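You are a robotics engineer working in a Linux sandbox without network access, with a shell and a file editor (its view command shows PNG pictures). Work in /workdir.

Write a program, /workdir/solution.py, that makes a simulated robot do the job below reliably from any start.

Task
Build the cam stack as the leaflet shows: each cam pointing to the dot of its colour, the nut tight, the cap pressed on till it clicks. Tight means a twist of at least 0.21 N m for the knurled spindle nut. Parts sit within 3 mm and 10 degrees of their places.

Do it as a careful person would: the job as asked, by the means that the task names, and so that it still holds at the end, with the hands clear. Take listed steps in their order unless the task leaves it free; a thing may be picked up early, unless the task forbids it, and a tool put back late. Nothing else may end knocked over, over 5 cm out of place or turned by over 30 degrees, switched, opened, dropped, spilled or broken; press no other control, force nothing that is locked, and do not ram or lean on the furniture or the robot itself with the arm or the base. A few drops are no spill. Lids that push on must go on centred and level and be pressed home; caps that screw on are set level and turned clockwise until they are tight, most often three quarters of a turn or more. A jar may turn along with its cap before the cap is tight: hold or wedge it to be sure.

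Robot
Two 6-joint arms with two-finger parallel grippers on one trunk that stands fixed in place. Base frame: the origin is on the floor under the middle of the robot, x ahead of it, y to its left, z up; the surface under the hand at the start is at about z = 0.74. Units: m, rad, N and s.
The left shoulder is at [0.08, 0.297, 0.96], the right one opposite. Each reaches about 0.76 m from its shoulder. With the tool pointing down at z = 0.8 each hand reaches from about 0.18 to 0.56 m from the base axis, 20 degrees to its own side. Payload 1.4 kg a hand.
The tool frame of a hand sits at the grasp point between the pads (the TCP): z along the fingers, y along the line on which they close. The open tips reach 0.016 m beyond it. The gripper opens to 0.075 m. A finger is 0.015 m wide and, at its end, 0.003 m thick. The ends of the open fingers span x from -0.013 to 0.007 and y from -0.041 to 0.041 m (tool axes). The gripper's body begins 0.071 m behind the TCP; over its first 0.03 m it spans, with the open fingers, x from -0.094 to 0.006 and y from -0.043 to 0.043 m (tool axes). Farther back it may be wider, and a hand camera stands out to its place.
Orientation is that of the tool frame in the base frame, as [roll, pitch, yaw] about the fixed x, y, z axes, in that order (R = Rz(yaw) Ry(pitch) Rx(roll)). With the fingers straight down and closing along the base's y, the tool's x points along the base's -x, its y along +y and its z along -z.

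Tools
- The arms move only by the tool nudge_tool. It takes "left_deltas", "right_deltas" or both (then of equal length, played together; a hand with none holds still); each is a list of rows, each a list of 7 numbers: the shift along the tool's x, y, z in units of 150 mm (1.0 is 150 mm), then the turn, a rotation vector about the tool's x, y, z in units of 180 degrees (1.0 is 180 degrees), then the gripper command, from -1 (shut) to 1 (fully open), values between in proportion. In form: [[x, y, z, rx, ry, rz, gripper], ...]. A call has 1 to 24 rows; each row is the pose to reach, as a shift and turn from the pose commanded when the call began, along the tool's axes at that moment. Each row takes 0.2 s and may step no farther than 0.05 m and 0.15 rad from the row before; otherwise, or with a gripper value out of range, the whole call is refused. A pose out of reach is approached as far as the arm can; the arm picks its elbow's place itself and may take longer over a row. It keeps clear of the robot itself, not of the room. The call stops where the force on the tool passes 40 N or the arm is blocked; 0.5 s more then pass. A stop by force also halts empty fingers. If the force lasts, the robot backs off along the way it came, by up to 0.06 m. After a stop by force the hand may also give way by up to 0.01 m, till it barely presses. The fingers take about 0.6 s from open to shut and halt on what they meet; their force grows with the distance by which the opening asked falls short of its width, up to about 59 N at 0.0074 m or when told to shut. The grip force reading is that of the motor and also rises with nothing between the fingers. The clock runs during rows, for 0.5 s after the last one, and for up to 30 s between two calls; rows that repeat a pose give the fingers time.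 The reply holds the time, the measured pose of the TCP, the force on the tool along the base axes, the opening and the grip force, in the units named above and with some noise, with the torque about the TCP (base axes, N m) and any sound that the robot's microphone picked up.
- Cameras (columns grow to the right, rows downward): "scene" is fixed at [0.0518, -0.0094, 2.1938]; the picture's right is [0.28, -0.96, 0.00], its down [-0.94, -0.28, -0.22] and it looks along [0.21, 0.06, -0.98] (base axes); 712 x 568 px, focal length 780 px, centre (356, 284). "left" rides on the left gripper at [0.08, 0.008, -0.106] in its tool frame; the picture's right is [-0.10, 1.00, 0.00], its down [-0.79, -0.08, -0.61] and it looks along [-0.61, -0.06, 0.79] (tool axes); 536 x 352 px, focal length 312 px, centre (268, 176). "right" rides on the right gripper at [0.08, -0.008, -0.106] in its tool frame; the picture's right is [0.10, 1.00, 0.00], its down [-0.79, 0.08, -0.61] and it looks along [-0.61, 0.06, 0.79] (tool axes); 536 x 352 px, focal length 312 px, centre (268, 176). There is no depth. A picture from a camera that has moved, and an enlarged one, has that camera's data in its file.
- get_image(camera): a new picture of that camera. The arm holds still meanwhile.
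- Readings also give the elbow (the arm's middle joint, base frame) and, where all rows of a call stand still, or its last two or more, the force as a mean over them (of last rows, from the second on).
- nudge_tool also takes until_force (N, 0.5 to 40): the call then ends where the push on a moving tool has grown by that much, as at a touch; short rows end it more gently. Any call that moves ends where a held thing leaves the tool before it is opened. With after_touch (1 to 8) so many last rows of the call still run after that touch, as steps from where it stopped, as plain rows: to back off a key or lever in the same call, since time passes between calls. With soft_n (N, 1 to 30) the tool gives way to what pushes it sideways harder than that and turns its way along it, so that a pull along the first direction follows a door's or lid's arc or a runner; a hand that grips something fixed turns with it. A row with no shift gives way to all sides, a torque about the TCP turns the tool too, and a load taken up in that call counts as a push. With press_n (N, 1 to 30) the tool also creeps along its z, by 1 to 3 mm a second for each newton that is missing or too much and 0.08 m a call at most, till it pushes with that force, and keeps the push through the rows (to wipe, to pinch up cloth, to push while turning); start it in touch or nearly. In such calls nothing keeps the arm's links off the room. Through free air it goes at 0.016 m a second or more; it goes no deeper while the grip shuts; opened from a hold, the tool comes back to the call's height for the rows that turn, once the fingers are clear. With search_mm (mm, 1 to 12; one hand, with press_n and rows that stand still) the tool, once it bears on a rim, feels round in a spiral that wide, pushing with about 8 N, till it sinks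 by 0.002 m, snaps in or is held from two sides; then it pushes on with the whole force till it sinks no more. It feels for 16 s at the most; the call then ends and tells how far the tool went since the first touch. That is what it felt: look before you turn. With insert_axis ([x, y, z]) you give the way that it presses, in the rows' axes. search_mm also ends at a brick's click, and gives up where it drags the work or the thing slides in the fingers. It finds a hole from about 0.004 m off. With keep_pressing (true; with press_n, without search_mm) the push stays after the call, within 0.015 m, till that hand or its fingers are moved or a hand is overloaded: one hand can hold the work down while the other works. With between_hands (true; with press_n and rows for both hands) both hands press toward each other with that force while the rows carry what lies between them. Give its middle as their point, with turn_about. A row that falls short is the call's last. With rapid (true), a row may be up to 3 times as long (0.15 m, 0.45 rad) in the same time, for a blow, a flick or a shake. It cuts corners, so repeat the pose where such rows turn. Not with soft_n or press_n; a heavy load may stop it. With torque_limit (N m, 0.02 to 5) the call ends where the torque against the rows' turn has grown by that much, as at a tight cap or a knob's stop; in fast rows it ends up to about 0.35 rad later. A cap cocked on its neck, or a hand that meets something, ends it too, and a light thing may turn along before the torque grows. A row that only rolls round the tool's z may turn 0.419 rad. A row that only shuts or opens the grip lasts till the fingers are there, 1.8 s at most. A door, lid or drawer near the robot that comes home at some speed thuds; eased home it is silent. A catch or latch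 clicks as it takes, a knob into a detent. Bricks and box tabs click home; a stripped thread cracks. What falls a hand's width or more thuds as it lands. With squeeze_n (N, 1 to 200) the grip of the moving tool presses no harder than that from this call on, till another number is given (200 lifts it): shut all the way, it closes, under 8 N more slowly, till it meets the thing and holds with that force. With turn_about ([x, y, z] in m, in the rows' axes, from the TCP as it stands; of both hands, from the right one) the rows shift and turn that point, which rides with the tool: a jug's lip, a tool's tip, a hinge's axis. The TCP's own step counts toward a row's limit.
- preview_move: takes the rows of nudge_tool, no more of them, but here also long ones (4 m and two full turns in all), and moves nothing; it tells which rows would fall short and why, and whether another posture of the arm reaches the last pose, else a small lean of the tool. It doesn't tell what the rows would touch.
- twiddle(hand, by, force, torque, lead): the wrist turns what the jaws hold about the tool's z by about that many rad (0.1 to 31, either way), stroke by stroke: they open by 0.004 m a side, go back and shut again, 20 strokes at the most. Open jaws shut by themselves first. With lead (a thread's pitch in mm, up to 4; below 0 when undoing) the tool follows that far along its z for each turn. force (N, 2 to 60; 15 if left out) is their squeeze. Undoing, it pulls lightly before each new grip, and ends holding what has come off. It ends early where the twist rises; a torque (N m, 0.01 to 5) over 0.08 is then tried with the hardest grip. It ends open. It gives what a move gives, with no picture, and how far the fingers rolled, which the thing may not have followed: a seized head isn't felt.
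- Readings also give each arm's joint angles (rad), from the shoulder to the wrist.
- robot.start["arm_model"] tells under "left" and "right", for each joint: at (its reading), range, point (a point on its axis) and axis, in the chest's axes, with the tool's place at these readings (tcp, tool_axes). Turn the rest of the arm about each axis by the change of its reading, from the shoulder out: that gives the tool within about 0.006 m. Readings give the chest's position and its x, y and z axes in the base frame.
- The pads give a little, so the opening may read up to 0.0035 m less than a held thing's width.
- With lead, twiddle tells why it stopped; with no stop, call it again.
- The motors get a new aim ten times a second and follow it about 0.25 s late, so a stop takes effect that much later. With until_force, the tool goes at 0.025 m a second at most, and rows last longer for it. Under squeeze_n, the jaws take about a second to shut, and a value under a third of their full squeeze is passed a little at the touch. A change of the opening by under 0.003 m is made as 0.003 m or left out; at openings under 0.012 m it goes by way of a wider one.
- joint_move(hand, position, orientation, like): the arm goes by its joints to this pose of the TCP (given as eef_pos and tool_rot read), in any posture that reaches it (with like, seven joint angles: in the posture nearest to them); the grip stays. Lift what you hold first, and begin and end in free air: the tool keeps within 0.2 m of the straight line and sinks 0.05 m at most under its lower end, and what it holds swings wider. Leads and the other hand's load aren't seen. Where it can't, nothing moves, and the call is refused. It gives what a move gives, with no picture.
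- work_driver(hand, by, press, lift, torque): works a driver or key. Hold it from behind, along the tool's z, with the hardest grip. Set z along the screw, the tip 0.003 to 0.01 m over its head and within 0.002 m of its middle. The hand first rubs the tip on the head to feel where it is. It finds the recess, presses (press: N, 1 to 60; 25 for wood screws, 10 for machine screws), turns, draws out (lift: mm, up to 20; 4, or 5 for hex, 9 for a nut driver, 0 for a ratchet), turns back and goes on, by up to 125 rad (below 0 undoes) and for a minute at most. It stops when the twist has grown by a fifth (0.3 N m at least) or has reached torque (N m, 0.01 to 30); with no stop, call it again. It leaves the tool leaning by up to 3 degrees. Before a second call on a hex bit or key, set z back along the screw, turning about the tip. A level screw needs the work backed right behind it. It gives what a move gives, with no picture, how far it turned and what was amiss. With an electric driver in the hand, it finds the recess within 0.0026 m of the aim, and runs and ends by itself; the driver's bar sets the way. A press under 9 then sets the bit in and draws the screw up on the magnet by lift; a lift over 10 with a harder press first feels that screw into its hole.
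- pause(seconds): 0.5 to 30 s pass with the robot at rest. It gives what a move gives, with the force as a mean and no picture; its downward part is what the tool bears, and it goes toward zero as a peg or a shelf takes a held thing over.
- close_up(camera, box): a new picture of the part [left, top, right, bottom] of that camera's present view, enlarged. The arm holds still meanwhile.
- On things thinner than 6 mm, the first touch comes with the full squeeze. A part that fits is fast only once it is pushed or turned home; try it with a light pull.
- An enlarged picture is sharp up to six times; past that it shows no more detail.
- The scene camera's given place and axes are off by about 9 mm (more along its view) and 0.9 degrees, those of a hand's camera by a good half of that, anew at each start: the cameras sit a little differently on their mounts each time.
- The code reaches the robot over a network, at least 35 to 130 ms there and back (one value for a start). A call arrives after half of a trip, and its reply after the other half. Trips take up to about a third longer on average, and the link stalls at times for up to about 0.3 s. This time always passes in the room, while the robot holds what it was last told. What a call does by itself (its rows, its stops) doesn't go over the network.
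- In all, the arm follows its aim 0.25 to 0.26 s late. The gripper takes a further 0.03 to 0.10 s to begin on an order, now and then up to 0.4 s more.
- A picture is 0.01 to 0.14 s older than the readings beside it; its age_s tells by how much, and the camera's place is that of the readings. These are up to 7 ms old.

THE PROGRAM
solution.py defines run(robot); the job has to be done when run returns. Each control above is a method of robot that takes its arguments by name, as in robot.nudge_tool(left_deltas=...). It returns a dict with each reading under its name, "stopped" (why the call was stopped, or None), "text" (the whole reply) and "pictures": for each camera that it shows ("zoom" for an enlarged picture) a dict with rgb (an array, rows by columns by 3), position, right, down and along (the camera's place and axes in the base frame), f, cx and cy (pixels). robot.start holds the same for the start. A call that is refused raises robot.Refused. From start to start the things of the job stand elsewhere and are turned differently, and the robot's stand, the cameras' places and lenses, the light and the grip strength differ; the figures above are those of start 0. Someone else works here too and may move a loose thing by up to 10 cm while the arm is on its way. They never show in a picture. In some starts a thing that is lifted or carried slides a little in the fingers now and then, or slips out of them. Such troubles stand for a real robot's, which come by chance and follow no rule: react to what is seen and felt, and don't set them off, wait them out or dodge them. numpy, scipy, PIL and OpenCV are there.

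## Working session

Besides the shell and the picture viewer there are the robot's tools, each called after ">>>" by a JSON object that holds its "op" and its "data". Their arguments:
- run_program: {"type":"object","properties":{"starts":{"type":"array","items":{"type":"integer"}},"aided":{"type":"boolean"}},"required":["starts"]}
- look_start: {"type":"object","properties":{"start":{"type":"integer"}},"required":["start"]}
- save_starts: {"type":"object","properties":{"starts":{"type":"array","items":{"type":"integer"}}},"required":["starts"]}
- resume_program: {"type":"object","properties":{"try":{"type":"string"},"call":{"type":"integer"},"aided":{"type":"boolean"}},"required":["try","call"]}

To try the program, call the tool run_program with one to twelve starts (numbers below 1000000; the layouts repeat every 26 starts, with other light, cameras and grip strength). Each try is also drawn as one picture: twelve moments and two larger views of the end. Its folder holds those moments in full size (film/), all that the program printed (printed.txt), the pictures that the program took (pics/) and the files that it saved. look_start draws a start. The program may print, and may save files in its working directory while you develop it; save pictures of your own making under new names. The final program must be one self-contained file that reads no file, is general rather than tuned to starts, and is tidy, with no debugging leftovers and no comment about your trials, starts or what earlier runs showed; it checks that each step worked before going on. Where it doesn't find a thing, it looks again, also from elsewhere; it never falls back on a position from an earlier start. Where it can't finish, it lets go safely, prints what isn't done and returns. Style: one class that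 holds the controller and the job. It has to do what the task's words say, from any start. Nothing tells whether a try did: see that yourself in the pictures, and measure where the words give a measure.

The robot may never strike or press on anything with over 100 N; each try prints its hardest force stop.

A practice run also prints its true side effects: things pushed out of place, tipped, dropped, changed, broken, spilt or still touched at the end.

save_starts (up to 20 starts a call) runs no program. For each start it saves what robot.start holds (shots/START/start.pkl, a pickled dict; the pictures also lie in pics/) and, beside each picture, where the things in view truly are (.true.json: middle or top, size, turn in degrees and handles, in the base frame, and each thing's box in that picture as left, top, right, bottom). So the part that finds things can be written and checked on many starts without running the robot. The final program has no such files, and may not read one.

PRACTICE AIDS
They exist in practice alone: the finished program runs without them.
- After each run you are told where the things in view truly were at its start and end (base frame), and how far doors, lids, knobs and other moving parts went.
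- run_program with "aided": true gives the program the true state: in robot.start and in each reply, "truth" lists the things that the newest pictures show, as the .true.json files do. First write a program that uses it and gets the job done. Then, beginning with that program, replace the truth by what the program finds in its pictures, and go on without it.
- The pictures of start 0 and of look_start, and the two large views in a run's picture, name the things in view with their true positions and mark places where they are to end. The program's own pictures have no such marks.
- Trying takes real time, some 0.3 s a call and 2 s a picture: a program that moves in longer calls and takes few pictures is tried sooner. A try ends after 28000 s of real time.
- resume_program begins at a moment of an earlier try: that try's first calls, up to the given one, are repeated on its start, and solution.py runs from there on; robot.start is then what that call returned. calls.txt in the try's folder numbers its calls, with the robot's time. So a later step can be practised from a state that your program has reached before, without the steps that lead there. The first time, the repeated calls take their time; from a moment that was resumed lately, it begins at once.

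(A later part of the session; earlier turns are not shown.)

```bash
cd /workdir; cat dev/m1.py dev/v1.py
```

```text
    # -------------------------------------------------------------- kinematics

    def make_arm(self, name, sign, first):
        start = self.robot.start
        limits = np.delete(start['arm_model'][name]['range'], 2, axis=0)
        limits[2, 0] = STRAIGHT_ELBOW
        arm = Record(name=name, sign=sign, limits=limits, slot=first + np.arange(18), opening=OPEN, held=None,
                     camera=self.make_view(start['pictures'][name], None), cast=np.zeros(2),
                     mount=inverse(self.read_tool(start, name)) @ self.read_camera(start['pictures'][name]))
        self.read(arm, start)
        arm.aim = arm.joints.copy()
        return arm

    @staticmethod
    def read_tool(reply, name):
        return frame(reply[name + '_eef_pos'], Rotation.from_euler('xyz', reply[name + '_tool_rot']).as_matrix())

    @staticmethod
    def read_camera(picture):
        left, _, right = np.linalg.svd(np.c_[picture['right'], picture['down'], picture['along']])
        return frame(picture['position'], left @ right)

    def read(self, arm, reply):
        arm.joints = np.delete(reply[arm.name + '_joint angles'], 2)
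        arm.width = reply[arm.name + '_gripper_width']
        self.sharpen(arm, self.read_tool(reply, arm.name))

    def sharpen(self, arm, tool):
        """Brings the joint readings into line with a finer reading of the tool's pose."""
        weights = np.array([5, 5, 5, 1, 1, 1])
        pose, axes, points = self.chain(arm, arm.joints)
        rates = self.rates(axes, points, pose[:3, 3]) * weights[:, None]
        arm.joints = arm.joints + np.linalg.solve(rates.T @ rates + 0.003 * np.eye(6), rates.T @ (gap(tool, pose) * weights))

    @staticmethod
    def chain(arm, joints):
        """The tool's pose at these joint angles, with the direction of each joint's axis and a point on it."""
        side = arm.sign
        turret = rot_z(-side * joints[0])
        upper = turret @ rot_y(joints[1])
        fore = upper @ rot_y(joints[2] - np.pi / 2)
        wrist = fore @ rot_y(joints[3] - np.pi / 2)
        palm = wrist @ rot_x(side * (joints[4] - np.pi / 2))
        tool = palm @ rot_z(side * joints[5]) @ DOWN
        points = np.cumsum([SHOULDER * [1, side, 1], turret @ TURRET, upper @ UPPER_ARM, fore @ FOREARM, wrist @ WRIST, np.zeros(3)], axis=0)
        axes = np.array([-side * UP, turret[:, 1], turret[:, 1], turret[:, 1], side * wrist[:, 0], side * palm[:, 2]])
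        return frame(points[-1] + tool @ HAND, tool), axes, points

    @staticmethod
    def rates(axes, points, place):
        """How a frame at the place shifts and turns for a turn about each axis."""
        return np.r_[np.cross(axes, place - points).T, axes.T]

    def bias(self, arm):
        return self.errors[arm.slot[:6]] + self.errors[arm.slot[6:12]]

    def tool(self, arm, joints=None):
        """The tool's true pose, as far as the arm's errors are known."""
        return self.chain(arm, (arm.joints if joints is None else joints) + self.bias(arm))[0]

    def lens(self, arm):
        """The camera's true pose in the tool frame."""
        return moved(arm.mount, self.errors[arm.slot[12:]])

    def solve(self, arm, pose, margin=0.04):
        """The joint readings that put the tool at the pose, or None if that is out of reach."""
        side = arm.sign
        centre = pose[:3, 3] - pose[:3, :3] @ HAND - SHOULDER * [1, side, 1]
        heading = np.arctan2(centre[1], centre[0])
        turn = rot_z(-heading) @ pose[:3, :3] @ DOWN
        pitch = np.arctan2(turn[0, 2], turn[2, 2])
        ahead, _, above = rot_z(-heading) @ centre - rot_y(pitch) @ WRIST - TURRET
        upper, fore = UPPER_ARM[2], np.linalg.norm(FOREARM)
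        fold = (ahead ** 2 + above ** 2 - upper ** 2 - fore ** 2) / (2 * upper * fore)
        if abs(fold) > 1:
            return None
        fold = np.arccos(fold)
        shoulder = np.arctan2(ahead, above) - np.arctan2(fore * np.sin(fold), upper + fore * np.cos(fold))
        elbow = fold + np.arctan2(FOREARM[2], FOREARM[0])
        joints = np.array([-side * heading, shoulder, elbow, pitch + np.pi - shoulder - elbow,
                           np.pi / 2 - side * np.arcsin(np.clip(turn[1, 2], -1, 1)), side * np.arctan2(turn[1, 0], turn[1, 1])])
        joints -= self.bias(arm)
        return joints if self.room(arm, joints) > margin else None

    @staticmethod
    def room(arm, joints):
        return min((joints - arm.limits[:, 0]).min(), (arm.limits[:, 1] - joints).min())

    # ------------------------------------------------------------------ motion

    def command(self, control, **arguments):
        reply = getattr(self.robot, control)(**arguments)
        for arm in self.arms:
            self.read(arm, reply)
        return reply

    def drive(self, arm, aims, **options):
        """Sends joint aims to the motors, one to a row. Tells whether they all ran."""
        steps, last = [], arm.aim
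        for aim in aims:
            step = gap(self.chain(arm, aim)[0], self.chain(arm, last)[0])
            count = int(max(np.linalg.norm(step[:3]) / 0.045, np.linalg.norm(step[3:]) / 0.135)) + 1
            steps.extend(np.linspace(last, aim, count + 1)[1:])
            last = aim
        for batch in np.array_split(steps, (len(steps) + 21) // 22):
            back = inverse(self.chain(arm, arm.aim)[0])
            shifts = [back @ self.chain(arm, aim)[0] for aim in batch]
            rows = [[*(s[:3, 3] / 0.15).tolist(), *(spin_of(s[:3, :3]) / np.pi).tolist(), float(2 * arm.opening / OPEN - 1)] for s in shifts]
            self.reply = self.command('nudge_tool', **{arm.name + '_deltas': rows}, **options)
            arm.aim = arm.joints.copy() if self.reply['stopped'] else batch[-1]
            if self.reply['stopped']:
                return False
        return True

    def follow(self, arm, path, pace=0.035, free=True, **options):
        """Goes through the joint positions; each aim leads its joint by what friction holds that joint back."""
        path = np.vstack([arm.joints, path])
        poses = [self.chain(arm, joints)[0] for joints in path]
        steps = np.array([gap(b, a) for a, b in zip(poses, poses[1:])])
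        effort = np.maximum(np.linalg.norm(steps[:, :3], axis=1), np.linalg.norm(steps[:, 3:], axis=1) * 0.27) / pace
        along = np.r_[0, np.cumsum(effort + 1e-9)]
        count = int(along[-1] + 2.5)
        speed = np.minimum(np.minimum(np.arange(count) + 1, count - np.arange(count)) * 0.4 - 0.1, 1)
        held, aims, way = path[0].copy(), [], np.zeros(6)
        for mark in np.cumsum(speed) / speed.sum() * along[-1]:
            joints = np.array([np.interp(mark, along, column) for column in path.T])
            moving = np.abs(joints - held) > np.where((joints - held) * way > 0, 0, 0.4 * LEAST_STEP)
            way[moving], held[moving] = np.sign(joints - held)[moving], joints[moving]
            aims.append(held + way * DEAD_BAND)
        done = self.drive(arm, aims + aims[-1:], **options)
        if done and free:
            slid = (arm.joints - path[0]) * way > LEAST_STEP
            arm.aim = arm.aim + 0.5 * slid * (arm.joints + way * DEAD_BAND - arm.aim)
        return done

    def line(self, arm, target, joints=None):
        """Joint positions along the straight way to the target, or None if it leaves the arm's reach."""
        start = self.tool(arm, joints)
        step = gap(target, start)
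        count = int(max(np.linalg.norm(step[:3]) / 0.01, np.linalg.norm(step[3:]) / 0.05)) + 1
        path = [self.solve(arm, moved(start, step * share), 0.0) for share in np.linspace(0, 1, count + 1)[1:]]
        return None if any(joints is None for joints in path) else path

    def glide(self, arm, target, pace=0.02, **options):
        path = self.line(arm, target)
        if path is None:
            raise Trouble('a straight move leaves the reach of the %s arm' % arm.name)
        return self.follow(arm, path, pace, **options)

    def trim(self, arm, target, point, allowed, tries=4):
        """Brings a point on the tool within the allowed errors, moving only those joints that do it most exactly."""
        for _ in range(tries):
            pose, axes, points = self.chain(arm, arm.joints + self.bias(arm))
            error = gap(target @ frame(point), pose @ frame(point)) / allowed
            if np.abs(error).max() < 1:
                return True
            rates = self.rates(axes, points, apply(pose, point)) / allowed[:, None]
            best, least = None, error @ error
            for chosen in itertools.product((0, 1), repeat=6):
                part = rates * chosen
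                step = np.linalg.solve(part.T @ part + np.eye(6), part.T @ error)
                step = np.sign(step) * np.maximum(np.abs(step), LEAST_STEP) * chosen
                cost = np.sum((error - rates @ step) ** 2) + np.sum((part * SCATTER) ** 2)
                if cost < least and self.room(arm, arm.joints + step) > 0.025:
                    best, least = step, cost
            if best is None or not best.any():
                break
            self.follow(arm, [arm.joints + best], 0.01)
        return False

    def set_grip(self, arm, opening, **options):
        arm.opening = min(opening, OPEN)
        self.drive(arm, [arm.aim] * 3, **options)
    # ------------------------------------------------------------------ shapes

    @staticmethod
    def lathe(profile, angles=None, closed=True, spacing=1.0, faint=()):
        """Edge samples of a body given by loops (radius, height) in mm; a radius may vary with the angle."""
        angles = np.arange(72) * 5 * DEG if angles is None else angles
        loops = np.array([np.c_[r * np.cos(angles), r * np.sin(angles), np.full(len(angles), z)] for r, z in profile])
        ahead = np.roll(loops, -1, axis=1)
        normals = unit(np.cross(np.roll(ahead, -1, axis=0) - loops, np.roll(loops, -1, axis=0) - ahead))
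        rows = []
        for k in range(len(loops)):
            if closed or 0 < k < len(loops) - 1:
                length = np.linalg.norm(ahead[k] - loops[k], axis=1)
                rows.append(np.c_[(loops[k] + ahead[k]) / 2, unit(ahead[k] - loops[k]), normals[k - 1], normals[k],
                                  length, np.full(len(angles), 0.3 if k in faint else 1.0)])
            rise = loops[(k + 1) % len(loops)] - loops[k]
            if (closed or k < len(loops) - 1) and abs(rise[0, 2]) > 1.2:
                count = int(np.ceil(abs(rise[0, 2]) / spacing))
                for share in (np.arange(count) + 0.5) / count:
                    rows.append(np.c_[loops[k] + share * rise, unit(rise), np.roll(normals[k], 1, axis=0), normals[k],
                                      np.linalg.norm(rise, axis=1) / count, np.ones(len(angles))])
        return np.vstack(rows)

    @staticmethod
    def shape(edges, slabs):
        """A shape from edge samples and from solid slabs (bottom, top, inner radius, outer radius), all in mm."""
        creased = np.einsum('ij,ij->i', edges[:, 6:9], edges[:, 9:12]) < np.cos(25 * DEG)
        slabs = [(z0 * MM, z1 * MM, np.broadcast_to(r0, 360) * MM, np.broadcast_to(r1, 360) * MM)
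                 for z0, z1, r0, r1 in slabs]
        points = edges[:, :3] * MM
        middle = (points.min(axis=0) + points.max(axis=0)) / 2
        return Record(points=points, tangents=edges[:, 3:6], left=edges[:, 6:9], right=edges[:, 9:12],
                      length=edges[:, 12] * MM, trust=edges[:, 13], creased=creased, slabs=slabs,
                      middle=middle, span=np.linalg.norm(points - middle, axis=1).max())

    @staticmethod
    def hexagon(flats, angles):
        return flats / 2 / np.cos(angles % (60 * DEG) - 30 * DEG)

    @staticmethod
    def teardrop(base, nose, tip, angles):
        """Radius of the hull of a circle at the origin and a smaller one whose far side lies at tip."""
        normals = np.arange(1440) * 0.25 * DEG
        support = np.maximum(base, (tip - nose) * np.cos(normals) + nose)
        return (support / np.maximum(np.cos(angles[:, None] - normals), 1e-6)).min(axis=1)

    @staticmethod
    def hidden(points, eye, bodies):
        """Which points are screened from the eye by one of the (shape, pose) bodies."""
        blocked = np.zeros(len(points), bool)
        for shape, pose in bodies:
            back = inverse(pose)
            start = apply(back, points)
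            way = unit(apply(back, eye) - start)
            rate = np.where(np.abs(way[:, 2]) < 1e-6, 1e-6, way[:, 2])
            level = np.maximum(np.einsum('ij,ij->i', way[:, :2], way[:, :2]), 1e-9)
            nearest = -np.einsum('ij,ij->i', start[:, :2], way[:, :2]) / level
            miss = np.linalg.norm(start[:, :2] + nearest[:, None] * way[:, :2], axis=1)
            for bottom, top, inner, outer in shape.slabs:
                half = np.sqrt(np.maximum(outer.max() ** 2 - miss ** 2, 0) / level)
                a, b = (bottom - start[:, 2]) / rate, (top - start[:, 2]) / rate
                enter = np.maximum(np.maximum(np.minimum(a, b), nearest - half), 0.3 * MM)
                leave = np.minimum(np.maximum(a, b), nearest + half)
                rays = np.flatnonzero((leave > enter) & ~blocked)
                steps = enter[rays, None] + (leave - enter)[rays, None] * np.linspace(0.01, 0.99, 9)
                x = start[rays, 0, None] + steps * way[rays, 0, None]
                y = start[rays, 1, None] + steps * way[rays, 1, None]
                sector, radius = np.rint(np.arctan2(y, x) / DEG).astype(int) % 360, np.hypot(x, y)
                blocked[rays] = ((radius > inner[sector]) & (radius < outer[sector])).any(axis=1)
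        return blocked

    def visible(self, shape, pose, eye, others=()):
        """Indices of the edge samples that show from the eye, and whether each lies on an outline."""
        towards = apply(inverse(pose), eye) - shape.points
        left = np.einsum('ij,ij->i', shape.left, towards) > 0
        right = np.einsum('ij,ij->i', shape.right, towards) > 0
        index = np.flatnonzero((left != right) | (left & shape.creased))
        index = index[~self.hidden(apply(pose, shape.points[index]), eye, [(shape, pose), *others])]
        return index, (left != right)[index]

    # ---------------------------------------------------------------- pictures

    @staticmethod
    def make_view(picture, pose):
        """A picture with the pose of its camera (columns: right, down, along, position)."""
        rgb = np.asarray(picture['rgb'])
        return Record(rgb=rgb, smooth=cv2.GaussianBlur(rgb.astype(np.float32), (0, 0), 0.8), pose=pose, f=picture['f'],
                      centre=np.array([picture['cx'], picture['cy']]) - 0.5, size=np.array(rgb.shape[1::-1]),
                      free=np.ones(rgb.shape[:2], bool))

    @staticmethod
    def project(view, points):
        local = apply(inverse(view.pose), points)
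        return view.centre + view.f * local[..., :2] / np.maximum(local[..., 2:], 1e-3)

    @staticmethod
    def ray(view, pixels):
        flat = (np.asarray(pixels, float) - view.centre) / view.f
        return unit(np.concatenate([flat, np.ones_like(flat[..., :1])], axis=-1)) @ view.pose[:3, :3].T

    def on_plane(self, view, pixels, height):
        way = self.ray(view, pixels)
        return view.pose[:3, 3] + way * (height - view.pose[2, 3]) / np.minimum(way[..., 2:], -1e-3)

    def outline(self, view, shape, pose, index):
        """Pixels, unit normals, pixel lengths and pose Jacobians of edge samples, and which are in free view."""
        points = apply(pose, shape.points[index])
        local = apply(inverse(view.pose), points)
        depth = np.maximum(local[:, 2:], 1e-3)
        flat = local[:, :2] / depth
        pixels = view.centre + view.f * flat
        tangent = shape.tangents[index] @ (view.pose[:3, :3].T @ pose[:3, :3]).T
        tangent = view.f * (tangent[:, :2] - flat * tangent[:, 2:]) / depth
        normals = unit(tangent[:, ::-1] * [1, -1])
        pull = (view.f * np.c_[normals, -(normals * flat).sum(axis=1)] / depth) @ view.pose[:3, :3].T
        inside = ((pixels > 3) & (pixels < view.size - 4)).all(axis=1) & (local[:, 2] > 0.02)
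        inside[inside] = view.free[pixels[inside, 1].astype(int), pixels[inside, 0].astype(int)]
        return (pixels, normals, np.linalg.norm(tangent, axis=1) * shape.length[index],
                np.c_[pull, np.cross(points - pose[:3, 3], pull)], inside)

    @staticmethod
    def contrast(view, pixels, normals, span):
        """Colour contrast across edges, at whole-pixel offsets from -span to span along their normals."""
        offsets = np.arange(-span - 1, span + 2)
        line = (pixels[:, None] + offsets[:, None] * normals[:, None]).astype(np.float32)
        side = (normals[:, None, ::-1] * [1.5, -1.5]).astype(np.float32)
        colour = sum(cv2.remap(view.smooth, line + k * side, None, cv2.INTER_LINEAR, borderMode=cv2.BORDER_REPLICATE)
                     for k in (-1, 0, 1)) / 3
        change = colour[:, 2:] - colour[:, :-2]
        grey = change.mean(axis=2)
        hue = ((change - grey[..., None]) ** 2).sum(axis=2)
        return np.sqrt(grey ** 2 + hue) / (colour.mean(axis=(1, 2))[:, None] + 30)

    def edge_offsets(self, view, pixels, normals, sigma):
        """Offset and strength of the likeliest edge near each sample."""
        span = int(2.5 * sigma) + 2
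        level = self.contrast(view, pixels, normals, span)
        low, mid, high = level[:, :-2], level[:, 1:-1], level[:, 2:]
        place = np.arange(-span + 1, span) + np.clip(0.5 * (high - low) / np.maximum(2 * mid - low - high, 1e-6), -1, 1)
        strength = np.where((mid >= low) & (mid > high), mid ** 2 / (mid ** 2 + 0.04 ** 2), 0)
        best = np.argmax(strength * np.sqrt(mid) * np.exp(-0.5 * (place / sigma) ** 2), axis=1)
        rows = np.arange(len(pixels))
        return place[rows, best], strength[rows, best]

    def fit(self, views, shape, pose, sigmas=(8, 5, 3, 2, 1.5, 1.2), others=(), prior=None):
        """Draws the shape's edges onto the pictures' edges. prior is a pose with the inverse covariance of its error."""
        found = Record(pose=pose, score=0.0, seen=0.0, info=np.zeros((6, 6)))
        for sigma in sigmas:
            sets = []
            shown = {}
            for view in views:
                eye = view.pose[:3, 3]
                if eye.tobytes() not in shown:
                    shown[eye.tobytes()] = self.visible(shape, pose, eye, others)
                index, rim = shown[eye.tobytes()]
                pixels, normals, length, jacobian, inside = self.outline(view, shape, pose, index)
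                if inside.sum() > 5:
                    offset, strength = self.edge_offsets(view, pixels[inside], normals[inside], sigma)
                    weight = np.minimum(length, 5) * np.where(rim, 1, 0.6 * shape.trust[index])
                    sets.append(np.c_[jacobian[inside], offset, strength, weight[inside]])
                    found.seen = max(found.seen if len(sets) > 1 else 0, length[inside].sum() / length.sum())
            if not sets:
                return Record(pose=pose, score=0.0, seen=0.0, info=np.zeros((6, 6)))
            data = np.vstack(sets)
            jacobian, offset, strength, weight = data[:, :6], data[:, 6], data[:, 7], data[:, 8]
            damping = np.diag([1 / 0.01 ** 2] * 3 + [1 / 0.3 ** 2] * 3)
            step = np.zeros(6)
            for scale in (sigma, 0.7 * sigma, 0.5 * sigma, 0.5 * sigma):
                trust = weight * strength / (1 + ((offset - jacobian @ step) / scale) ** 2) ** 2 / (10 * sigma ** 2)
                found.info = (jacobian.T * trust) @ jacobian
                system, push = found.info + damping, jacobian.T @ (trust * offset)
                if prior is not None:
                    system, push = system + prior[1], push + prior[1] @ gap(prior[0], pose)
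                step = np.linalg.solve(system, push)
            pose = found.pose = moved(pose, step)
            hits = strength * np.exp(-0.5 * ((offset - jacobian @ step) / 1.0) ** 2)
            found.score = hits @ weight / weight.sum()
        return found
```

```bash
cd /workdir; cat dev/shapes.py dev/v2.py
```

```text
    def cam_shape(self):
        angles = np.unique(np.r_[0:360:5, 1:10:2, 351:360:2]) * DEG
        every = np.arange(360) * DEG
        rim, hole, mouth = self.teardrop(18, 5, 31, angles), self.hexagon(14.3, angles), self.hexagon(16.3, angles)
        edges = self.lathe([(rim, -4.45), (rim, 4.45), (mouth, 4.45), (hole, 3.45), (hole, -3.45), (mouth, -4.45)], angles)
        return self.shape(edges, [(-4.35, 4.35, self.hexagon(16.5, every), self.teardrop(17.8, 4.8, 30.8, every)),
                                  (-3.45, 3.45, self.hexagon(14.5, every), 17)])

    def tube_shape(self, outer, inner, half, ease=0.5, bevel=0.8):
        edges = self.lathe([(outer - ease, -half), (outer, ease - half), (outer, half - ease), (outer - ease, half),
                            (inner + bevel, half), (inner, half - bevel), (inner, bevel - half), (inner + bevel, -half)])
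        return self.shape(edges, [(0.1 - half, half - 0.1, inner + bevel + 0.1, outer - ease - 0.1),
                                  (bevel - half, half - bevel, inner + 0.1, outer - 0.1)])

    def nut_shape(self):
        edges = self.lathe([(10, -7.5), (10, -2.4), (14.9, -2.4), (15.7, -1.6), (15.7, 6.7), (14.9, 7.5), (5.95, 7.5),
                            (5.15, 6.7), (5.15, -6.7), (5.95, -7.5)], faint=(3, 4))
        return self.shape(edges, [(-2.3, 7.4, 6.05, 14.8), (-1.6, 6.7, 5.25, 15.6), (-7.4, -2.2, 5.95, 9.9)])

    def cap_shape(self):
        edges = self.lathe([(0.01, 1), (4.05, 1), (4.05, -10.2), (4.85, -11), (11, -11), (11, -5.2), (14.1, -3.7),
                            (14.7, -3), (14.7, 8.3), (12.4, 11), (0.01, 11)], closed=False, faint=(6, 7, 8))
        return self.shape(edges, [(-10.9, -5, 4.85, 10.9), (-5.2, 10.9, -1, 10.9), (-3, 8.3, -1, 14.6)])

    def stand_shape(self):
        angles = np.arange(72) * 5 * DEG
        six = self.hexagon(13.92, angles)
        deck, step, shoulder, thread, top = np.array([DECK, STEP, HEX_TOP, THREAD_TOP, PIN_TOP]) / MM
        edges = [self.lathe([(1, 2), (53.5, 2), (53.5, deck - 1.2), (52.3, deck), (1, deck)], np.arange(180) * 2 * DEG, False, 2, (2, 3)),
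                 self.lathe([(20, deck + 0.3), (11.7, deck + 0.3), (11.7, step), (1, step)], angles, False, 2),
                 self.lathe([(11.7, step), (six, step), (six, shoulder - 2), (6.15, shoulder), (4.92, shoulder), (4.92, thread),
                             (3.97, thread + 0.01), (3.97, top - 1.3), (2.67, top), (0.01, top)], angles, False, 2, (2, 3, 4, 5, 6))]
        for centre in DOT_PLACES / MM:
            dot = self.lathe([(7.5, deck - 1), (7.5, deck), (0.01, deck)], angles[::2], False)
            dot[:, :2] += centre[:2]
            dot[:, 6:9] = -UP
            edges.append(dot)
        return self.shape(np.vstack(edges), [(0.1, deck - 1.2, -1, 53.4), (deck - 1, step - 0.1, -1, 11.6),
                                             (step, shoulder - 2, -1, self.hexagon(13.6, np.arange(360) * DEG)),
                                             (shoulder - 2, thread, -1, 4.8), (thread, top - 1.3, -1, 3.85)])

    @staticmethod
    def strokes(corners, left, right, spacing):
        """Edge samples along the straight lines between corners, with the normals of the faces that meet there."""
        rows = []
        for a, b in zip(corners, corners[1:]):
            count = int(np.linalg.norm(b - a) / spacing) + 1
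            rows += [np.r_[a + (b - a) * (k + 0.5) / count, unit(b - a), left, right, np.linalg.norm(b - a) / count, 1] for k in range(count)]
        return rows

    def board_shape(self):
        corners = np.array([[1, 1, 0], [-1, 1, 0], [-1, -1, 0], [1, -1, 0], [1, 1, 0]]) * BOARD / MM
        rows = [self.strokes([a + level * UP * BOARD / MM, b + level * UP * BOARD / MM], unit(a + b), level * UP, 4)
                for a, b in zip(corners, corners[1:]) for level in (-1, 1)]
        return self.shape(np.vstack(rows), [])

    def finger_shape(self):
        sides = [(FINGER + [0, OPEN / 2, 0]) * [1, side, 1] / MM for side in (1, -1)]
        return self.shape(np.vstack([self.strokes(corners, [1, 0, 0], [-1, 0, 0], 1) for corners in sides]), [])
    @staticmethod
    def edge_maps(image):
        """For eight directions of the normal, how clearly an edge runs at each pixel."""
        image = cv2.GaussianBlur(image.astype(np.float32), (0, 0), 0.6)
        light = cv2.blur(image.mean(axis=2), (7, 7)) + 30
        slopes = []
        for order in ((1, 0), (0, 1)):
            slope = cv2.Sobel(image, cv2.CV_32F, *order) / 4
            grey = slope.mean(axis=2, keepdims=True)
            slopes.append(np.concatenate([grey, slope - grey], axis=2) / light[..., None])
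        xx, xy, yy = (slopes[0] ** 2).sum(axis=2), (slopes[0] * slopes[1]).sum(axis=2), (slopes[1] ** 2).sum(axis=2)
        across = [np.sqrt(np.maximum(np.cos(a) ** 2 * xx + np.sin(2 * a) * xy + np.sin(a) ** 2 * yy, 0))
                  for a in np.arange(8) * np.pi / 8]
        maps = []
        for k in range(8):
            clear = np.maximum(across[k] - across[k - 4], 0).astype(np.float32)
            facing = (clear / (across[k] + 1e-6)).astype(np.float32)
            level = clear ** 2 / (clear ** 2 + 0.06 ** 2) * facing
            maps.append(cv2.GaussianBlur(level, (0, 0), 0.8))
        return np.array(maps)

    @staticmethod
    def slide(maps, pixels, normals, span):
        """The mean edge response of a set of samples for every shift up to span pixels."""
        size = 2 * span + 1
        windows = np.lib.stride_tricks.sliding_window_view(maps, (size, size), axis=(1, 2))
        corner = np.clip(np.rint(pixels).astype(int) - span, 0, np.array(windows.shape[2:0:-1]) - 1)
        bins = np.rint(np.arctan2(normals[..., 1], normals[..., 0]) * 8 / np.pi).astype(int) % 8
        return windows[bins, corner[..., 1], corner[..., 0]].mean(axis=-3)


    def make_templates(self, shape, views):
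        """The shape's edges as seen from each (elevation, azimuth), turned in the picture in steps of ten degrees."""
        turns, points, normals, lengths = [], [], [], []
        for polar, azimuth in views:
            rotation = rot_x(np.pi - polar * DEG) @ rot_z(-azimuth * DEG)
            index, rim = self.visible(shape, frame([0, 0, 0.3] - rotation @ shape.middle, rotation), np.zeros(3))
            tangents = (shape.tangents[index] @ rotation.T)[:, :2]
            weight = np.cumsum(np.linalg.norm(tangents, axis=1) * shape.length[index] * np.where(rim, 1, 0.6 * shape.trust[index]))
            chosen = np.searchsorted(weight, (np.arange(56) + 0.5) / 56 * weight[-1])
            for roll in np.arange(36) * 10 * DEG:
                turns.append(rot_z(roll) @ rotation)
                points.append(((shape.points[index[chosen]] - shape.middle) @ turns[-1].T)[:, :2])
                normals.append(tangents[chosen] @ rot_z(roll + np.pi / 2)[:2, :2].T)
                lengths.append(weight[-1])
        return Record(turns=np.array(turns), points=np.array(points), normals=np.array(normals),
                      merit=(np.array(lengths) / max(lengths)) ** 0.3)

    def patch(self, view, point, scale, half):
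        """The view as a camera turned straight at the point would show it, at scale pixels to the metre."""
        eye = view.pose[:3, 3]
        pose = frame(eye, turn_onto(view.pose[:3, 2], point - eye) @ view.pose[:3, :3])
        aimed = Record(pose=pose, f=scale * np.linalg.norm(point - eye), centre=np.array([half, half]))
        pixels = self.project(view, eye + self.ray(aimed, np.dstack(np.mgrid[:2 * half + 1, :2 * half + 1][::-1]))).astype(np.float32)
        source = cv2.GaussianBlur(view.rgb, (0, 0), max(0.4 * view.f / aimed.f, 0.3))
        rgb = cv2.remap(source, pixels, None, cv2.INTER_LINEAR, borderMode=cv2.BORDER_REPLICATE)
        result = self.make_view(dict(rgb=rgb, f=aimed.f, cx=half + 0.5, cy=half + 0.5), pose)
        result.free = cv2.remap(view.free.astype(np.uint8), pixels, None, cv2.INTER_NEAREST) > 0
        return result

    def search(self, view, kind, point, slack=0.007):
        """The best fit of a kind of part near the point, whichever way it may lie."""
        scale = 26 / kind.shape.span
        span = int(slack * scale) + 1
        patch = self.patch(view, point, scale, 32 + span)
        maps = np.array([cv2.dilate(level, np.ones((2, 2))) for level in self.edge_maps(patch.rgb)])
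        maps = np.where(cv2.erode(patch.free.astype(np.uint8), np.ones((5, 5))), maps, np.float32(0.15))
        stock = kind.templates
        pixels = stock.points * scale + patch.centre + 0.5
        scores = np.concatenate([self.slide(maps, pixels[k:k + 200], stock.normals[k:k + 200], span) for k in range(0, len(pixels), 200)])
        scores = scores.reshape(len(pixels), -1)
        merit = scores.max(axis=1) * stock.merit
        turns = patch.pose[:3, :3] @ stock.turns
        level = np.abs(turns[:, 2, 2]) > np.cos(13 * DEG)
        fits = []
        for attempt in range(5):
            k = np.argmax(merit * level if attempt == 0 else merit)
            shift = np.array(np.unravel_index(scores[k].argmax(), (2 * span + 1,) * 2))[::-1] - span
            middle = patch.pose[:3, 3] + self.ray(patch, patch.centre + shift) * patch.f / scale
            pose = frame(middle - turns[k] @ kind.shape.middle, turns[k])
            fits.append(self.fit([patch], kind.shape, pose, (2, 1.5, 1.2), prior=(pose, ROUGH_PRIOR)))
            fits[-1].merit = stock.merit[k]
            same = turns[:, :, 2] @ turns[k, :, 2]
            same = np.abs(same) if kind.flips else same
            same = np.minimum(same, turns[:, :, 0] @ turns[k, :, 0]) if kind.keyed else same
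            merit = np.where(same > np.cos(18 * DEG), 0, merit)
        ratio = max(view.f / patch.f, 1)
        fits.sort(key=lambda found: -found.score * found.merit)
        way = unit(point - view.pose[:3, 3])
        axis = fits[0].pose[:3, 2]
        mirrored = moved(fits[0].pose, np.r_[0, 0, 0, spin_of(turn_onto(axis, axis - 2 * (axis @ way) * way))])
        if abs(axis @ way) < 0.4:
            fits[2] = Record(pose=mirrored, merit=fits[0].merit)
        finer = []
        for rough in fits[:3]:
            finer.append(self.fit([view], kind.shape, rough.pose, (1.5 * ratio, ratio, 1.5, 1.2), prior=(rough.pose, ROUGH_PRIOR)))
            finer[-1].merit = rough.merit
        return max(finer, key=lambda found: found.score * found.merit)

    def make_kinds(self):
        """Each kind of part: its radius, half its height, the band of its side that is gripped, and its symmetry."""
        half_globe = [(polar, 0) for polar in (0, 14, 27, 39, 50, 60, 70, 80, 89)]
        globe = half_globe + [(180 - polar, 0) for polar, _ in half_globe]
        every_side = [(polar, azimuth) for polar, _ in half_globe
                      for azimuth in np.linspace(0, 360, int(1 + 17 * np.sin(polar * DEG)), endpoint=False)]
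        kinds = {}
        for name, shape, radius, half, band, views in (
                ('cam', self.cam_shape(), 0.018, 0.0045, (-0.0045, 0.0045), every_side),
                ('ring', self.tube_shape(12, 8.2, 4.5), 0.012, 0.0045, (-0.0045, 0.0045), half_globe),
                ('sleeve', self.tube_shape(9, 4.25, 7), 0.009, 0.007, (-0.007, 0.007), half_globe),
                ('nut', self.nut_shape(), 0.016, 0.0075, (-0.0025, 0.0075), globe),
                ('cap', self.cap_shape(), 0.015, 0.011, (-0.003, 0.0085), globe)):
            kinds[name] = Record(name=name, shape=shape, radius=radius, half=half, band=band, keyed=name == 'cam',
                                 flips=views is not globe, templates=self.make_templates(shape, views))
        return kinds
```

```bash
cd /workdir; cat dev/v3.py; cat dev/vis.py; cat dev/mont.py
```

```text
    # ------------------------------------------------------------- calibration

    @property
    def stand(self):
        return frame([*self.errors[-3:-1], TABLE], rot_z(self.errors[-1]))

    def forget(self, indices, spread):
        """Lets these errors be found anew."""
        self.doubt[indices, :] = self.doubt[:, indices] = 0
        self.doubt[indices, indices] = np.square(spread)

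    def sensitivity(self, view, place, target):
        """How the errors shift a thing seen at the place against the stand, the table or the fingers."""
        arm = view.arm
        tool, axes, points = self.chain(arm, view.joints + self.bias(arm))
        rates = np.zeros((6, len(self.errors)))
        rates[:3, arm.slot[12:15]] = tool[:3, :3]
        rates[:, arm.slot[15:]] = self.rates(tool[:3, :3].T, view.pose[:3, 3], place)
        if target != 'fingers':
            rates[:, arm.slot[:12]] = np.tile(self.rates(axes, points, place), 2)
        if target == 'stand':
            rates[[0, 1, 5], [-3, -2, -1]] = -1
        return rates

    def learn(self, views, found, target, expected=None, loose=np.zeros(6)):
        """Updates the arm's errors from a fit whose true pose is known but for the loose directions."""
        view = views[0]
        local = inverse(view.pose) @ found.pose
        sight = np.r_[found.pose[:3, 3] - view.pose[:3, 3], 0, 0, 0]
        noise = np.linalg.inv(found.info + np.eye(6)) + np.diag(FIT_NOISE ** 2 + loose ** 2) + np.outer(sight, sight) * 0.004 ** 2
        before = self.errors.copy()
        for _ in range(3):
            seen = self.refresh(view).pose @ local
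            rates = self.sensitivity(view, seen[:3, 3], target)
            surprise = gap(self.stand if target == 'stand' else expected, seen) + rates @ (self.errors - before)
            weight = np.linalg.inv(rates @ self.doubt @ rates.T + noise)
            gain = self.doubt @ rates.T @ weight
            self.errors = before + gain @ surprise
        agrees = surprise @ weight @ surprise < 50
        if agrees:
            self.doubt = self.doubt - gain @ rates @ self.doubt
            self.doubt = (self.doubt + self.doubt.T) / 2
        else:
            self.errors = before
        for view in views:
            found.pose = self.refresh(view).pose @ local
        return agrees

    def refresh(self, view):
        view.pose = self.tool(view.arm, view.joints) @ self.lens(view.arm)
        return view

    def look(self, arm, points=None, pad=12):
        """A new picture from the hand, enlarged around the points if any are given."""
        if points is None:
            picture = self.robot.get_image(camera=arm.name)['pictures'][arm.name]
        else:
            arm.camera.pose, size = self.tool(arm) @ self.lens(arm), arm.camera.size
            pixels = np.clip(self.project(arm.camera, points), 0, size)
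            half = np.clip((np.ptp(pixels, axis=0) / 2 + pad) / size, 0.1, 0.5).max() * size
            middle = np.clip((pixels.min(axis=0) + pixels.max(axis=0)) / 2, half, size - half)
            box = np.rint(np.r_[middle - half, middle + half]).astype(int).tolist()
            picture = self.robot.close_up(camera=arm.name, box=box)['pictures']['zoom']
        self.sharpen(arm, self.read_camera(picture) @ inverse(arm.mount))
        view = self.make_view(picture, None)
        view.arm, view.joints = arm, arm.joints
        self.mask_hand(self.refresh(view))
        if points is None:
            tints = self.chroma(view.smooth)[view.free & (view.smooth.mean(axis=2) > 60)]
            tints = tints[(tints[:, 1] > 0.09) & (np.abs(tints[:, 0]) < 0.4)]
            if len(tints) > 5000:
                arm.cast = np.median(tints, axis=0) - TABLE_TINT
        return view

    def mask_hand(self, view):
        root = np.array([[7.2, 21, -50], [7.2, 21, -75], [7.2, 0.3, -75], [-70, 0.3, -55]]) * MM
        faces = [np.r_[root[1::-1], FINGER[:7], root[2:3]], np.r_[root[2:3], FINGER[6:], root[3:]]]
        faces = [(face + [0, view.arm.width / 2, 0]) * [1, side, 1] for face in faces for side in (1, -1)]
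        faces.append(np.array([[8, 70, -53], [8, -70, -53], [8, -70, -85], [8, 70, -85]]) * MM)
        mask = np.zeros(view.free.shape, np.uint8)
        for face in faces:
            corners = np.rint(self.project(view, apply(self.tool(view.arm), face))).astype(np.int32)
            cv2.fillPoly(mask, [corners], 1)
            cv2.polylines(mask, [corners], True, 1, int(view.f / 80) + 2)
        view.free = mask == 0

    def calibrate_camera(self, arm):
        """Finds where the camera sits on the hand from the open fingers' outline."""
        shape = self.finger_shape()
        whole, tool = self.look(arm), self.tool(arm)
        whole.free[:] = True
        pixels, normals = self.outline(whole, shape, tool, np.arange(len(shape.points)))[:2]
        scores = self.slide(self.edge_maps(whole.rgb), pixels, normals, 36)
        shift = np.array(np.unravel_index(scores.argmax(), scores.shape))[::-1] - 36
        pose = moved(tool, np.r_[whole.pose[:3, :2] @ shift * 0.125 / whole.f, 0, 0, 0])
        belief = np.diag([0.008 ** -2] * 3 + [0.01 ** -2] * 3)
        pose = self.fit([whole], shape, pose, (8, 6, 4, 3, 2), prior=(tool, belief)).pose
        close = self.look(arm, apply(pose, shape.points[shape.points[:, 2] > -0.005]), 6)
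        close.free[:] = True
        found = self.fit([whole, close], shape, pose, (3, 2, 1.5, 1.2), prior=(tool, belief))
        return found.score > 0.55 and self.learn([close], found, 'fingers', self.tool(arm))

    # ---------------------------------------------------------------- the stand

    @staticmethod
    def chroma(colours):
        level = np.log(colours + 8)
        return np.stack([0.866 * (level[..., 0] - level[..., 2]), level[..., 1] - (level[..., 0] + level[..., 2]) / 2], axis=-1)

    def from_above(self, view, image, places, height):
        """The image's values at places on a level plane; zero where the view doesn't show them."""
        pixels = self.project(view, np.dstack([places, np.full(places.shape[:2], height)])).astype(np.float32)
        return cv2.remap((image * view.free).astype(np.float32), np.clip(pixels, -9, 9999), None, cv2.INTER_LINEAR)

    def spot_stand(self, view):
        """Looks all over a view for the stand's ring of dots."""
        places = np.dstack(np.mgrid[0.15:0.8:CELL / 2, -0.45:0.45:CELL / 2])
        tint = self.chroma(view.smooth) - view.arm.cast
        maps = []
        for name in DOTS:
            if name == 'white':
                like = 0.5 * np.log(view.smooth.min(axis=2) + 8) - 1.9
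            else:
                turned = tint @ rot_z(HUES[name])[:2, :2]
                like = turned[..., 0] - 2 * np.abs(turned[..., 1])
            like = self.from_above(view, np.maximum(like, 0), places, TABLE + DECK)
            maps.append(np.maximum(cv2.GaussianBlur(like, (0, 0), 2) - 1.3 * cv2.blur(like, (13, 13)), 0))
        wide = [cv2.dilate(level / (level + 0.05), np.ones((4, 4))) for level in maps]
        options = []
        for yaw in np.arange(0, 360, 8) * DEG:
            offsets = np.rint(DOT_PLACES @ rot_z(yaw).T / (CELL / 2)).astype(int)[:, :2]
            total = sum(np.roll(level, -offset, (0, 1)) for level, offset in zip(wide, offsets))[30:-30, 30:-30]
            options.append((total.max(), np.unravel_index(total.argmax(), total.shape) + offsets + 30))
        total, cells = max(options, key=lambda option: option[0])
        if total < 2:
            return None
        spots, weights = [], []
        for level, (row, column) in zip(maps, cells):
            window = np.s_[row - 5:row + 6, column - 5:column + 6]
            spots.append(np.average(places[window].reshape(-1, 2), axis=0, weights=level[window].ravel() ** 2 + 1e-12) @ [1, 1j])
            weights.append(level[window].max() / (level[window].max() + 0.05) + 1e-3)
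        turn, centre = np.polyfit(DOT_PLACES[:, :2] @ [1, 1j], spots, 1, w=np.square(weights))
        deck = view.pose[:3, 3] + ([centre.real, centre.imag, TABLE + DECK] - view.pose[:3, 3]) / abs(turn)
        pose = frame(deck - DECK * UP, rot_z(np.angle(turn)))
        return self.fit([view], self.assembly, pose, (5, 5, 4, 3, 2, 1.5), self.carried(view.arm), (pose, 4 * ROUGH_PRIOR))

    def carried(self, arm):
        return [] if arm.held is None else [(arm.held.kind.shape, self.tool(arm) @ arm.held.grasp)]

    def look_at_stand(self, arm, pose):
        rim = [[x * STAND_RADIUS, y * STAND_RADIUS, DECK] for x, y in ((1, 0), (0, 1), (-1, 0), (0, -1))]
        return self.look(arm, apply(pose, rim + [[0, 0, PIN_TOP + 0.005]]))

    def track_stand(self, views, pose=None):
        """Fits the stand near where it is thought to be and learns from it. Tells whether it was there."""
        rates = self.sensitivity(views[0], self.stand[:3, 3], 'stand')
        belief = np.linalg.inv(4 * (rates @ self.doubt @ rates.T + np.diag(FIT_NOISE ** 2)))
        prior = (self.stand, belief) if pose is None else (pose, ROUGH_PRIOR)
        found = self.fit(views, self.assembly, prior[0], (8, 5, 3, 2, 1.5, 1.2), self.carried(views[0].arm), prior)
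        if found.score < 0.42:
            return False
        if self.learn(views, found, 'stand'):
            return True
        errors, doubt = self.errors.copy(), self.doubt.copy()
        self.errors[-3:] = *found.pose[:2, 3], heading(found.pose[:3, 0])
        self.forget([-3, -2, -1], [0.05, 0.05, 0.3])
        if self.learn(views, found, 'stand'):
            return True
        self.errors, self.doubt = errors, doubt
        return False

    def sight_stand(self, arm, view=None):
        """Searches the hand's whole view for the stand."""
        found = self.spot_stand(view or self.look(arm))
        return found is not None and found.score > 0.3 and self.track_stand([self.look_at_stand(arm, found.pose)], found.pose)

    # ---------------------------------------------------------------- the table

    def map_table(self, views):
        """Finds the boards, and which cells of the table are bare."""
        greens = [np.clip(((self.chroma(view.smooth) - view.arm.cast)[..., 1] - 0.09) / 0.04, -1, 1) for view in views]
        evidence = np.clip(sum(self.from_above(view, green, GRID, TABLE + BOARD[2]) for view, green in zip(views, greens)), -1, 1)
        self.ground = np.array([self.from_above(view, green, GRID, TABLE) for view, green in zip(views, greens)])
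        offsets = np.dstack(np.mgrid[-48:49, -48:49]) * CELL
        yaws = np.arange(0, 180, 4) * DEG
        scores = []
        for yaw in yaws:
            outside = (np.abs(offsets @ rot_z(yaw)[:2, :2]) - BOARD[:2]).max(axis=2)
            border, inside = (outside > 0) & (outside < 0.025), outside < 0
            scores.append(cv2.filter2D(evidence, -1, border / border.sum() - inside / inside.sum(), borderType=cv2.BORDER_CONSTANT))
        scores, self.boards = np.array(scores), []
        while scores.max() > 1.0 and len(self.boards) < 2:
            k, row, column = np.unravel_index(scores.argmax(), scores.shape)
            pose = frame([*GRID[row, column], TABLE + BOARD[2]], rot_z(yaws[k]))
            belief = np.diag(np.array([0.02, 0.02, 1e-4, 1e-4, 1e-4, 0.1]) ** -2)
            self.boards.append(self.fit(views, self.board_shape(), pose, (6, 4, 3, 2), prior=(pose, belief)).pose)
            scores[:, np.linalg.norm(GRID - GRID[row, column], axis=2) < 0.18] = 0

    def silhouette(self, view, points, grow=0):
        mask = np.zeros(view.free.shape, np.uint8)
        hull = cv2.convexHull(np.rint(np.clip(self.project(view, points), -9999, 9999)).astype(np.int32))
        cv2.fillPoly(mask, [hull], 1)
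        if grow:
            cv2.polylines(mask, [hull], True, int(grow > 0), 2 * abs(grow) + 1)
        return mask > 0

    def blobs(self, view):
        """Spots that stand out from the table and the boards: (middle, size, whether merely dark)."""
        tint, light = self.chroma(view.smooth) - view.arm.cast, view.smooth.mean(axis=2)
        vivid = np.hypot(tint[..., 0] - 0.04, tint[..., 1] - np.clip(tint[..., 1], 0, 0.2)) > 0.11 + 3 / light
        on_board, near_board = np.zeros((2, *light.shape), bool)
        for board in self.boards:
            corners = apply(board, np.array(list(itertools.product((1, -1), repeat=3))) * BOARD)
            on_board |= self.silhouette(view, corners[::2], -3)
            near_board |= self.silhouette(view, corners, 3)
        free = view.free.copy()
        for share in np.arange(0, 1, 0.2):
            layer = self.assembly.points[np.abs(self.assembly.points[:, 2] / PIN_TOP - share - 0.1) < 0.12]
            free &= ~self.silhouette(view, apply(self.stand, layer), 3)
        bright, dark = np.zeros((2, *light.shape), bool)
        for region in (on_board & free, ~near_board & free):
            plain = (region & ~vivid).astype(np.float32)
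            usual = cv2.blur(light * plain, (45, 45)) / (cv2.blur(plain, (45, 45)) + 1e-4)
            bright |= region & (light > 1.3 * usual + 8)
            dark |= region & (light < 0.75 * usual - 2)
        ground = near_board | ((tint[..., 1] > 0.09) & ~vivid)
        spots = []
        for mask, merely_dark in (((vivid & free) | bright, False), (dark, True)):
            mask = cv2.morphologyEx(mask.astype(np.uint8), cv2.MORPH_CLOSE, np.ones((3, 3)))
            _, labels, stats, _ = cv2.connectedComponentsWithStats(mask)
            for k in np.flatnonzero(stats[1:, 4] > 12) + 1:
                left, top, width, height, area = stats[k]
                middle = self.on_plane(view, [left + (width - 1) / 2, top + (height - 1) / 2], TABLE + 0.016)
                scale = (middle - view.pose[:3, 3]) @ view.pose[:3, 2] / view.f
                box = np.s_[max(top - 7, 0):top + height + 7, max(left - 7, 0):left + width + 7]
                around = (labels[box] != k) & free[box]
                if (0.009 < max(width, height) * scale < 0.1 and area * scale ** 2 > 25e-6 and ground[box][around].mean() > 0.6
                        and min(np.linalg.norm(middle[:2] - SHOULDER[:2] * [1, side]) for side in (1, -1)) < 0.7):
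                    spots.append((middle, max(width, height) * scale, merely_dark))
        return sorted(spots, key=lambda spot: (spot[2], -spot[1]))

    def identify(self, view, point, names, slack):
        """The part that best explains the view near the point."""
        parts = []
        for name in names:
            kind = self.kinds[name]
            part = self.search(view, kind, point, slack)
            lowest = apply(part.pose, kind.shape.points)[:, 2].min() - TABLE
            afloat = max(-lowest, lowest - 2 * BOARD[2], 0) / np.linalg.norm(point - view.pose[:3, 3])
            part.kind, part.middle, part.grasp, part.tries = kind, apply(part.pose, kind.shape.middle), None, 0
            part.merit *= part.score * min(part.seen + 0.2, 1) * (kind.shape.span / 0.015) ** 0.25 * np.exp(-(afloat / 0.08) ** 2)
            parts.append(part)
        part = max(parts, key=lambda part: part.merit)
        part.tint = self.tint_of(view, part)
        return part

    def tint_of(self, view, part):
        """The colour of the more vivid half of the surfaces that the part shows."""
        shape = part.kind.shape
        points = shape.points[self.visible(shape, part.pose, view.pose[:3, 3])[0]]
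        points = points[np.linalg.norm(points[:, :2], axis=1) > 0.9 * part.kind.radius] * [0.8, 0.8, 1]
        pixels = np.clip(np.rint(self.project(view, apply(part.pose, points))).astype(int), 0, view.size - 1)
        colours = view.smooth[pixels[:, 1], pixels[:, 0]]
        tints = self.chroma(colours[colours.max(axis=1) >= 0.6 * np.percentile(colours.max(axis=1), 80)]) - view.arm.cast
        strength = np.linalg.norm(tints, axis=1)
        return np.median(tints[strength >= np.percentile(strength, 30)], axis=0)

    def list_parts(self, views):
        """Lists the loose parts that the views show, each from the view that shows it best."""
        spots = [(view, *spot) for view in views for spot in self.blobs(view)]
        spots.sort(key=lambda spot: (spot[3], np.linalg.norm(spot[1] - spot[0].pose[:3, 3]) - 2 * spot[2]))
        parts = []
        for view, middle, size, merely_dark in spots:
            if any(part.merit > 0.55 and np.linalg.norm(part.middle[:2] - middle[:2]) < part.kind.shape.span + 0.002 for part in parts):
                continue
            names = ['cap'] if merely_dark else ['ring', 'sleeve', 'nut'] + ['cam'] * int(size > 0.022)
            part = self.identify(view, middle, names, 0.013 if merely_dark or size > 0.06 else 0.008)
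            if part.merit > (0.25 if merely_dark else 0.15):
                parts.append(part)
        self.parts = []
        for part in sorted(parts, key=lambda part: -part.merit):
            if all(np.linalg.norm(part.middle[:2] - other.middle[:2]) > 0.65 * (part.kind.shape.span + other.kind.shape.span) for other in self.parts):
                self.parts.append(part)
import pickle,glob,sys,os
D=os.path.dirname(os.path.abspath(__file__))
exec(open(D+'/head.py').read()+open(D+'/consts.py').read()+'class V:\n'+open(D+'/v1.py').read()+open(D+'/v2.py').read()+open(D+'/shapes.py').read())
from mont import mont
np.set_printoptions(precision=4,suppress=True,linewidth=200)
def campose(p):
    R=np.c_[p['right'],p['down'],p['along']]; u,_,vt=np.linalg.svd(R); return frame(p['position'],u@vt)
def mk(p): return V.make_view(p,campose(p))
def draw(J,view,items,scale=2,gamma=1,others=()):
    im=cv2.resize((255*(view.rgb/255.)**gamma).astype(np.uint8),None,fx=scale,fy=scale,interpolation=cv2.INTER_CUBIC)
    for shape,pose in items:
        idx,rim=J.visible(shape,pose,view.pose[:3,3],others)
        px,n,l,j,ins=J.outline(view,shape,pose,idx)
        for p,r in zip(px[ins],rim[ins]): cv2.circle(im,tuple(np.rint(((p+.5)*scale-.5)*16).astype(int)),14,(255,0,255) if r else (0,255,255),-1,cv2.LINE_AA,4)
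    return im
import sys
from PIL import Image
def mont(files,cols,out,scale=1):
    ims=[Image.open(f).convert('RGB') if isinstance(f,str) else Image.fromarray(f) for f in files]
    ims=[i.resize((int(i.width*scale),int(i.height*scale)),Image.LANCZOS) if scale!=1 else i for i in ims]
    w=max(i.width for i in ims);h=max(i.height for i in ims)
    W=Image.new('RGB',(w*cols,h*((len(ims)+cols-1)//cols)))
    for k,i in enumerate(ims): W.paste(i,((k%cols)*w,(k//cols)*h))
    W.save(out)
if __name__=='__main__':
    mont(sys.argv[3:],int(sys.argv[1]),'/tmp/a.png',float(sys.argv[2]))
```

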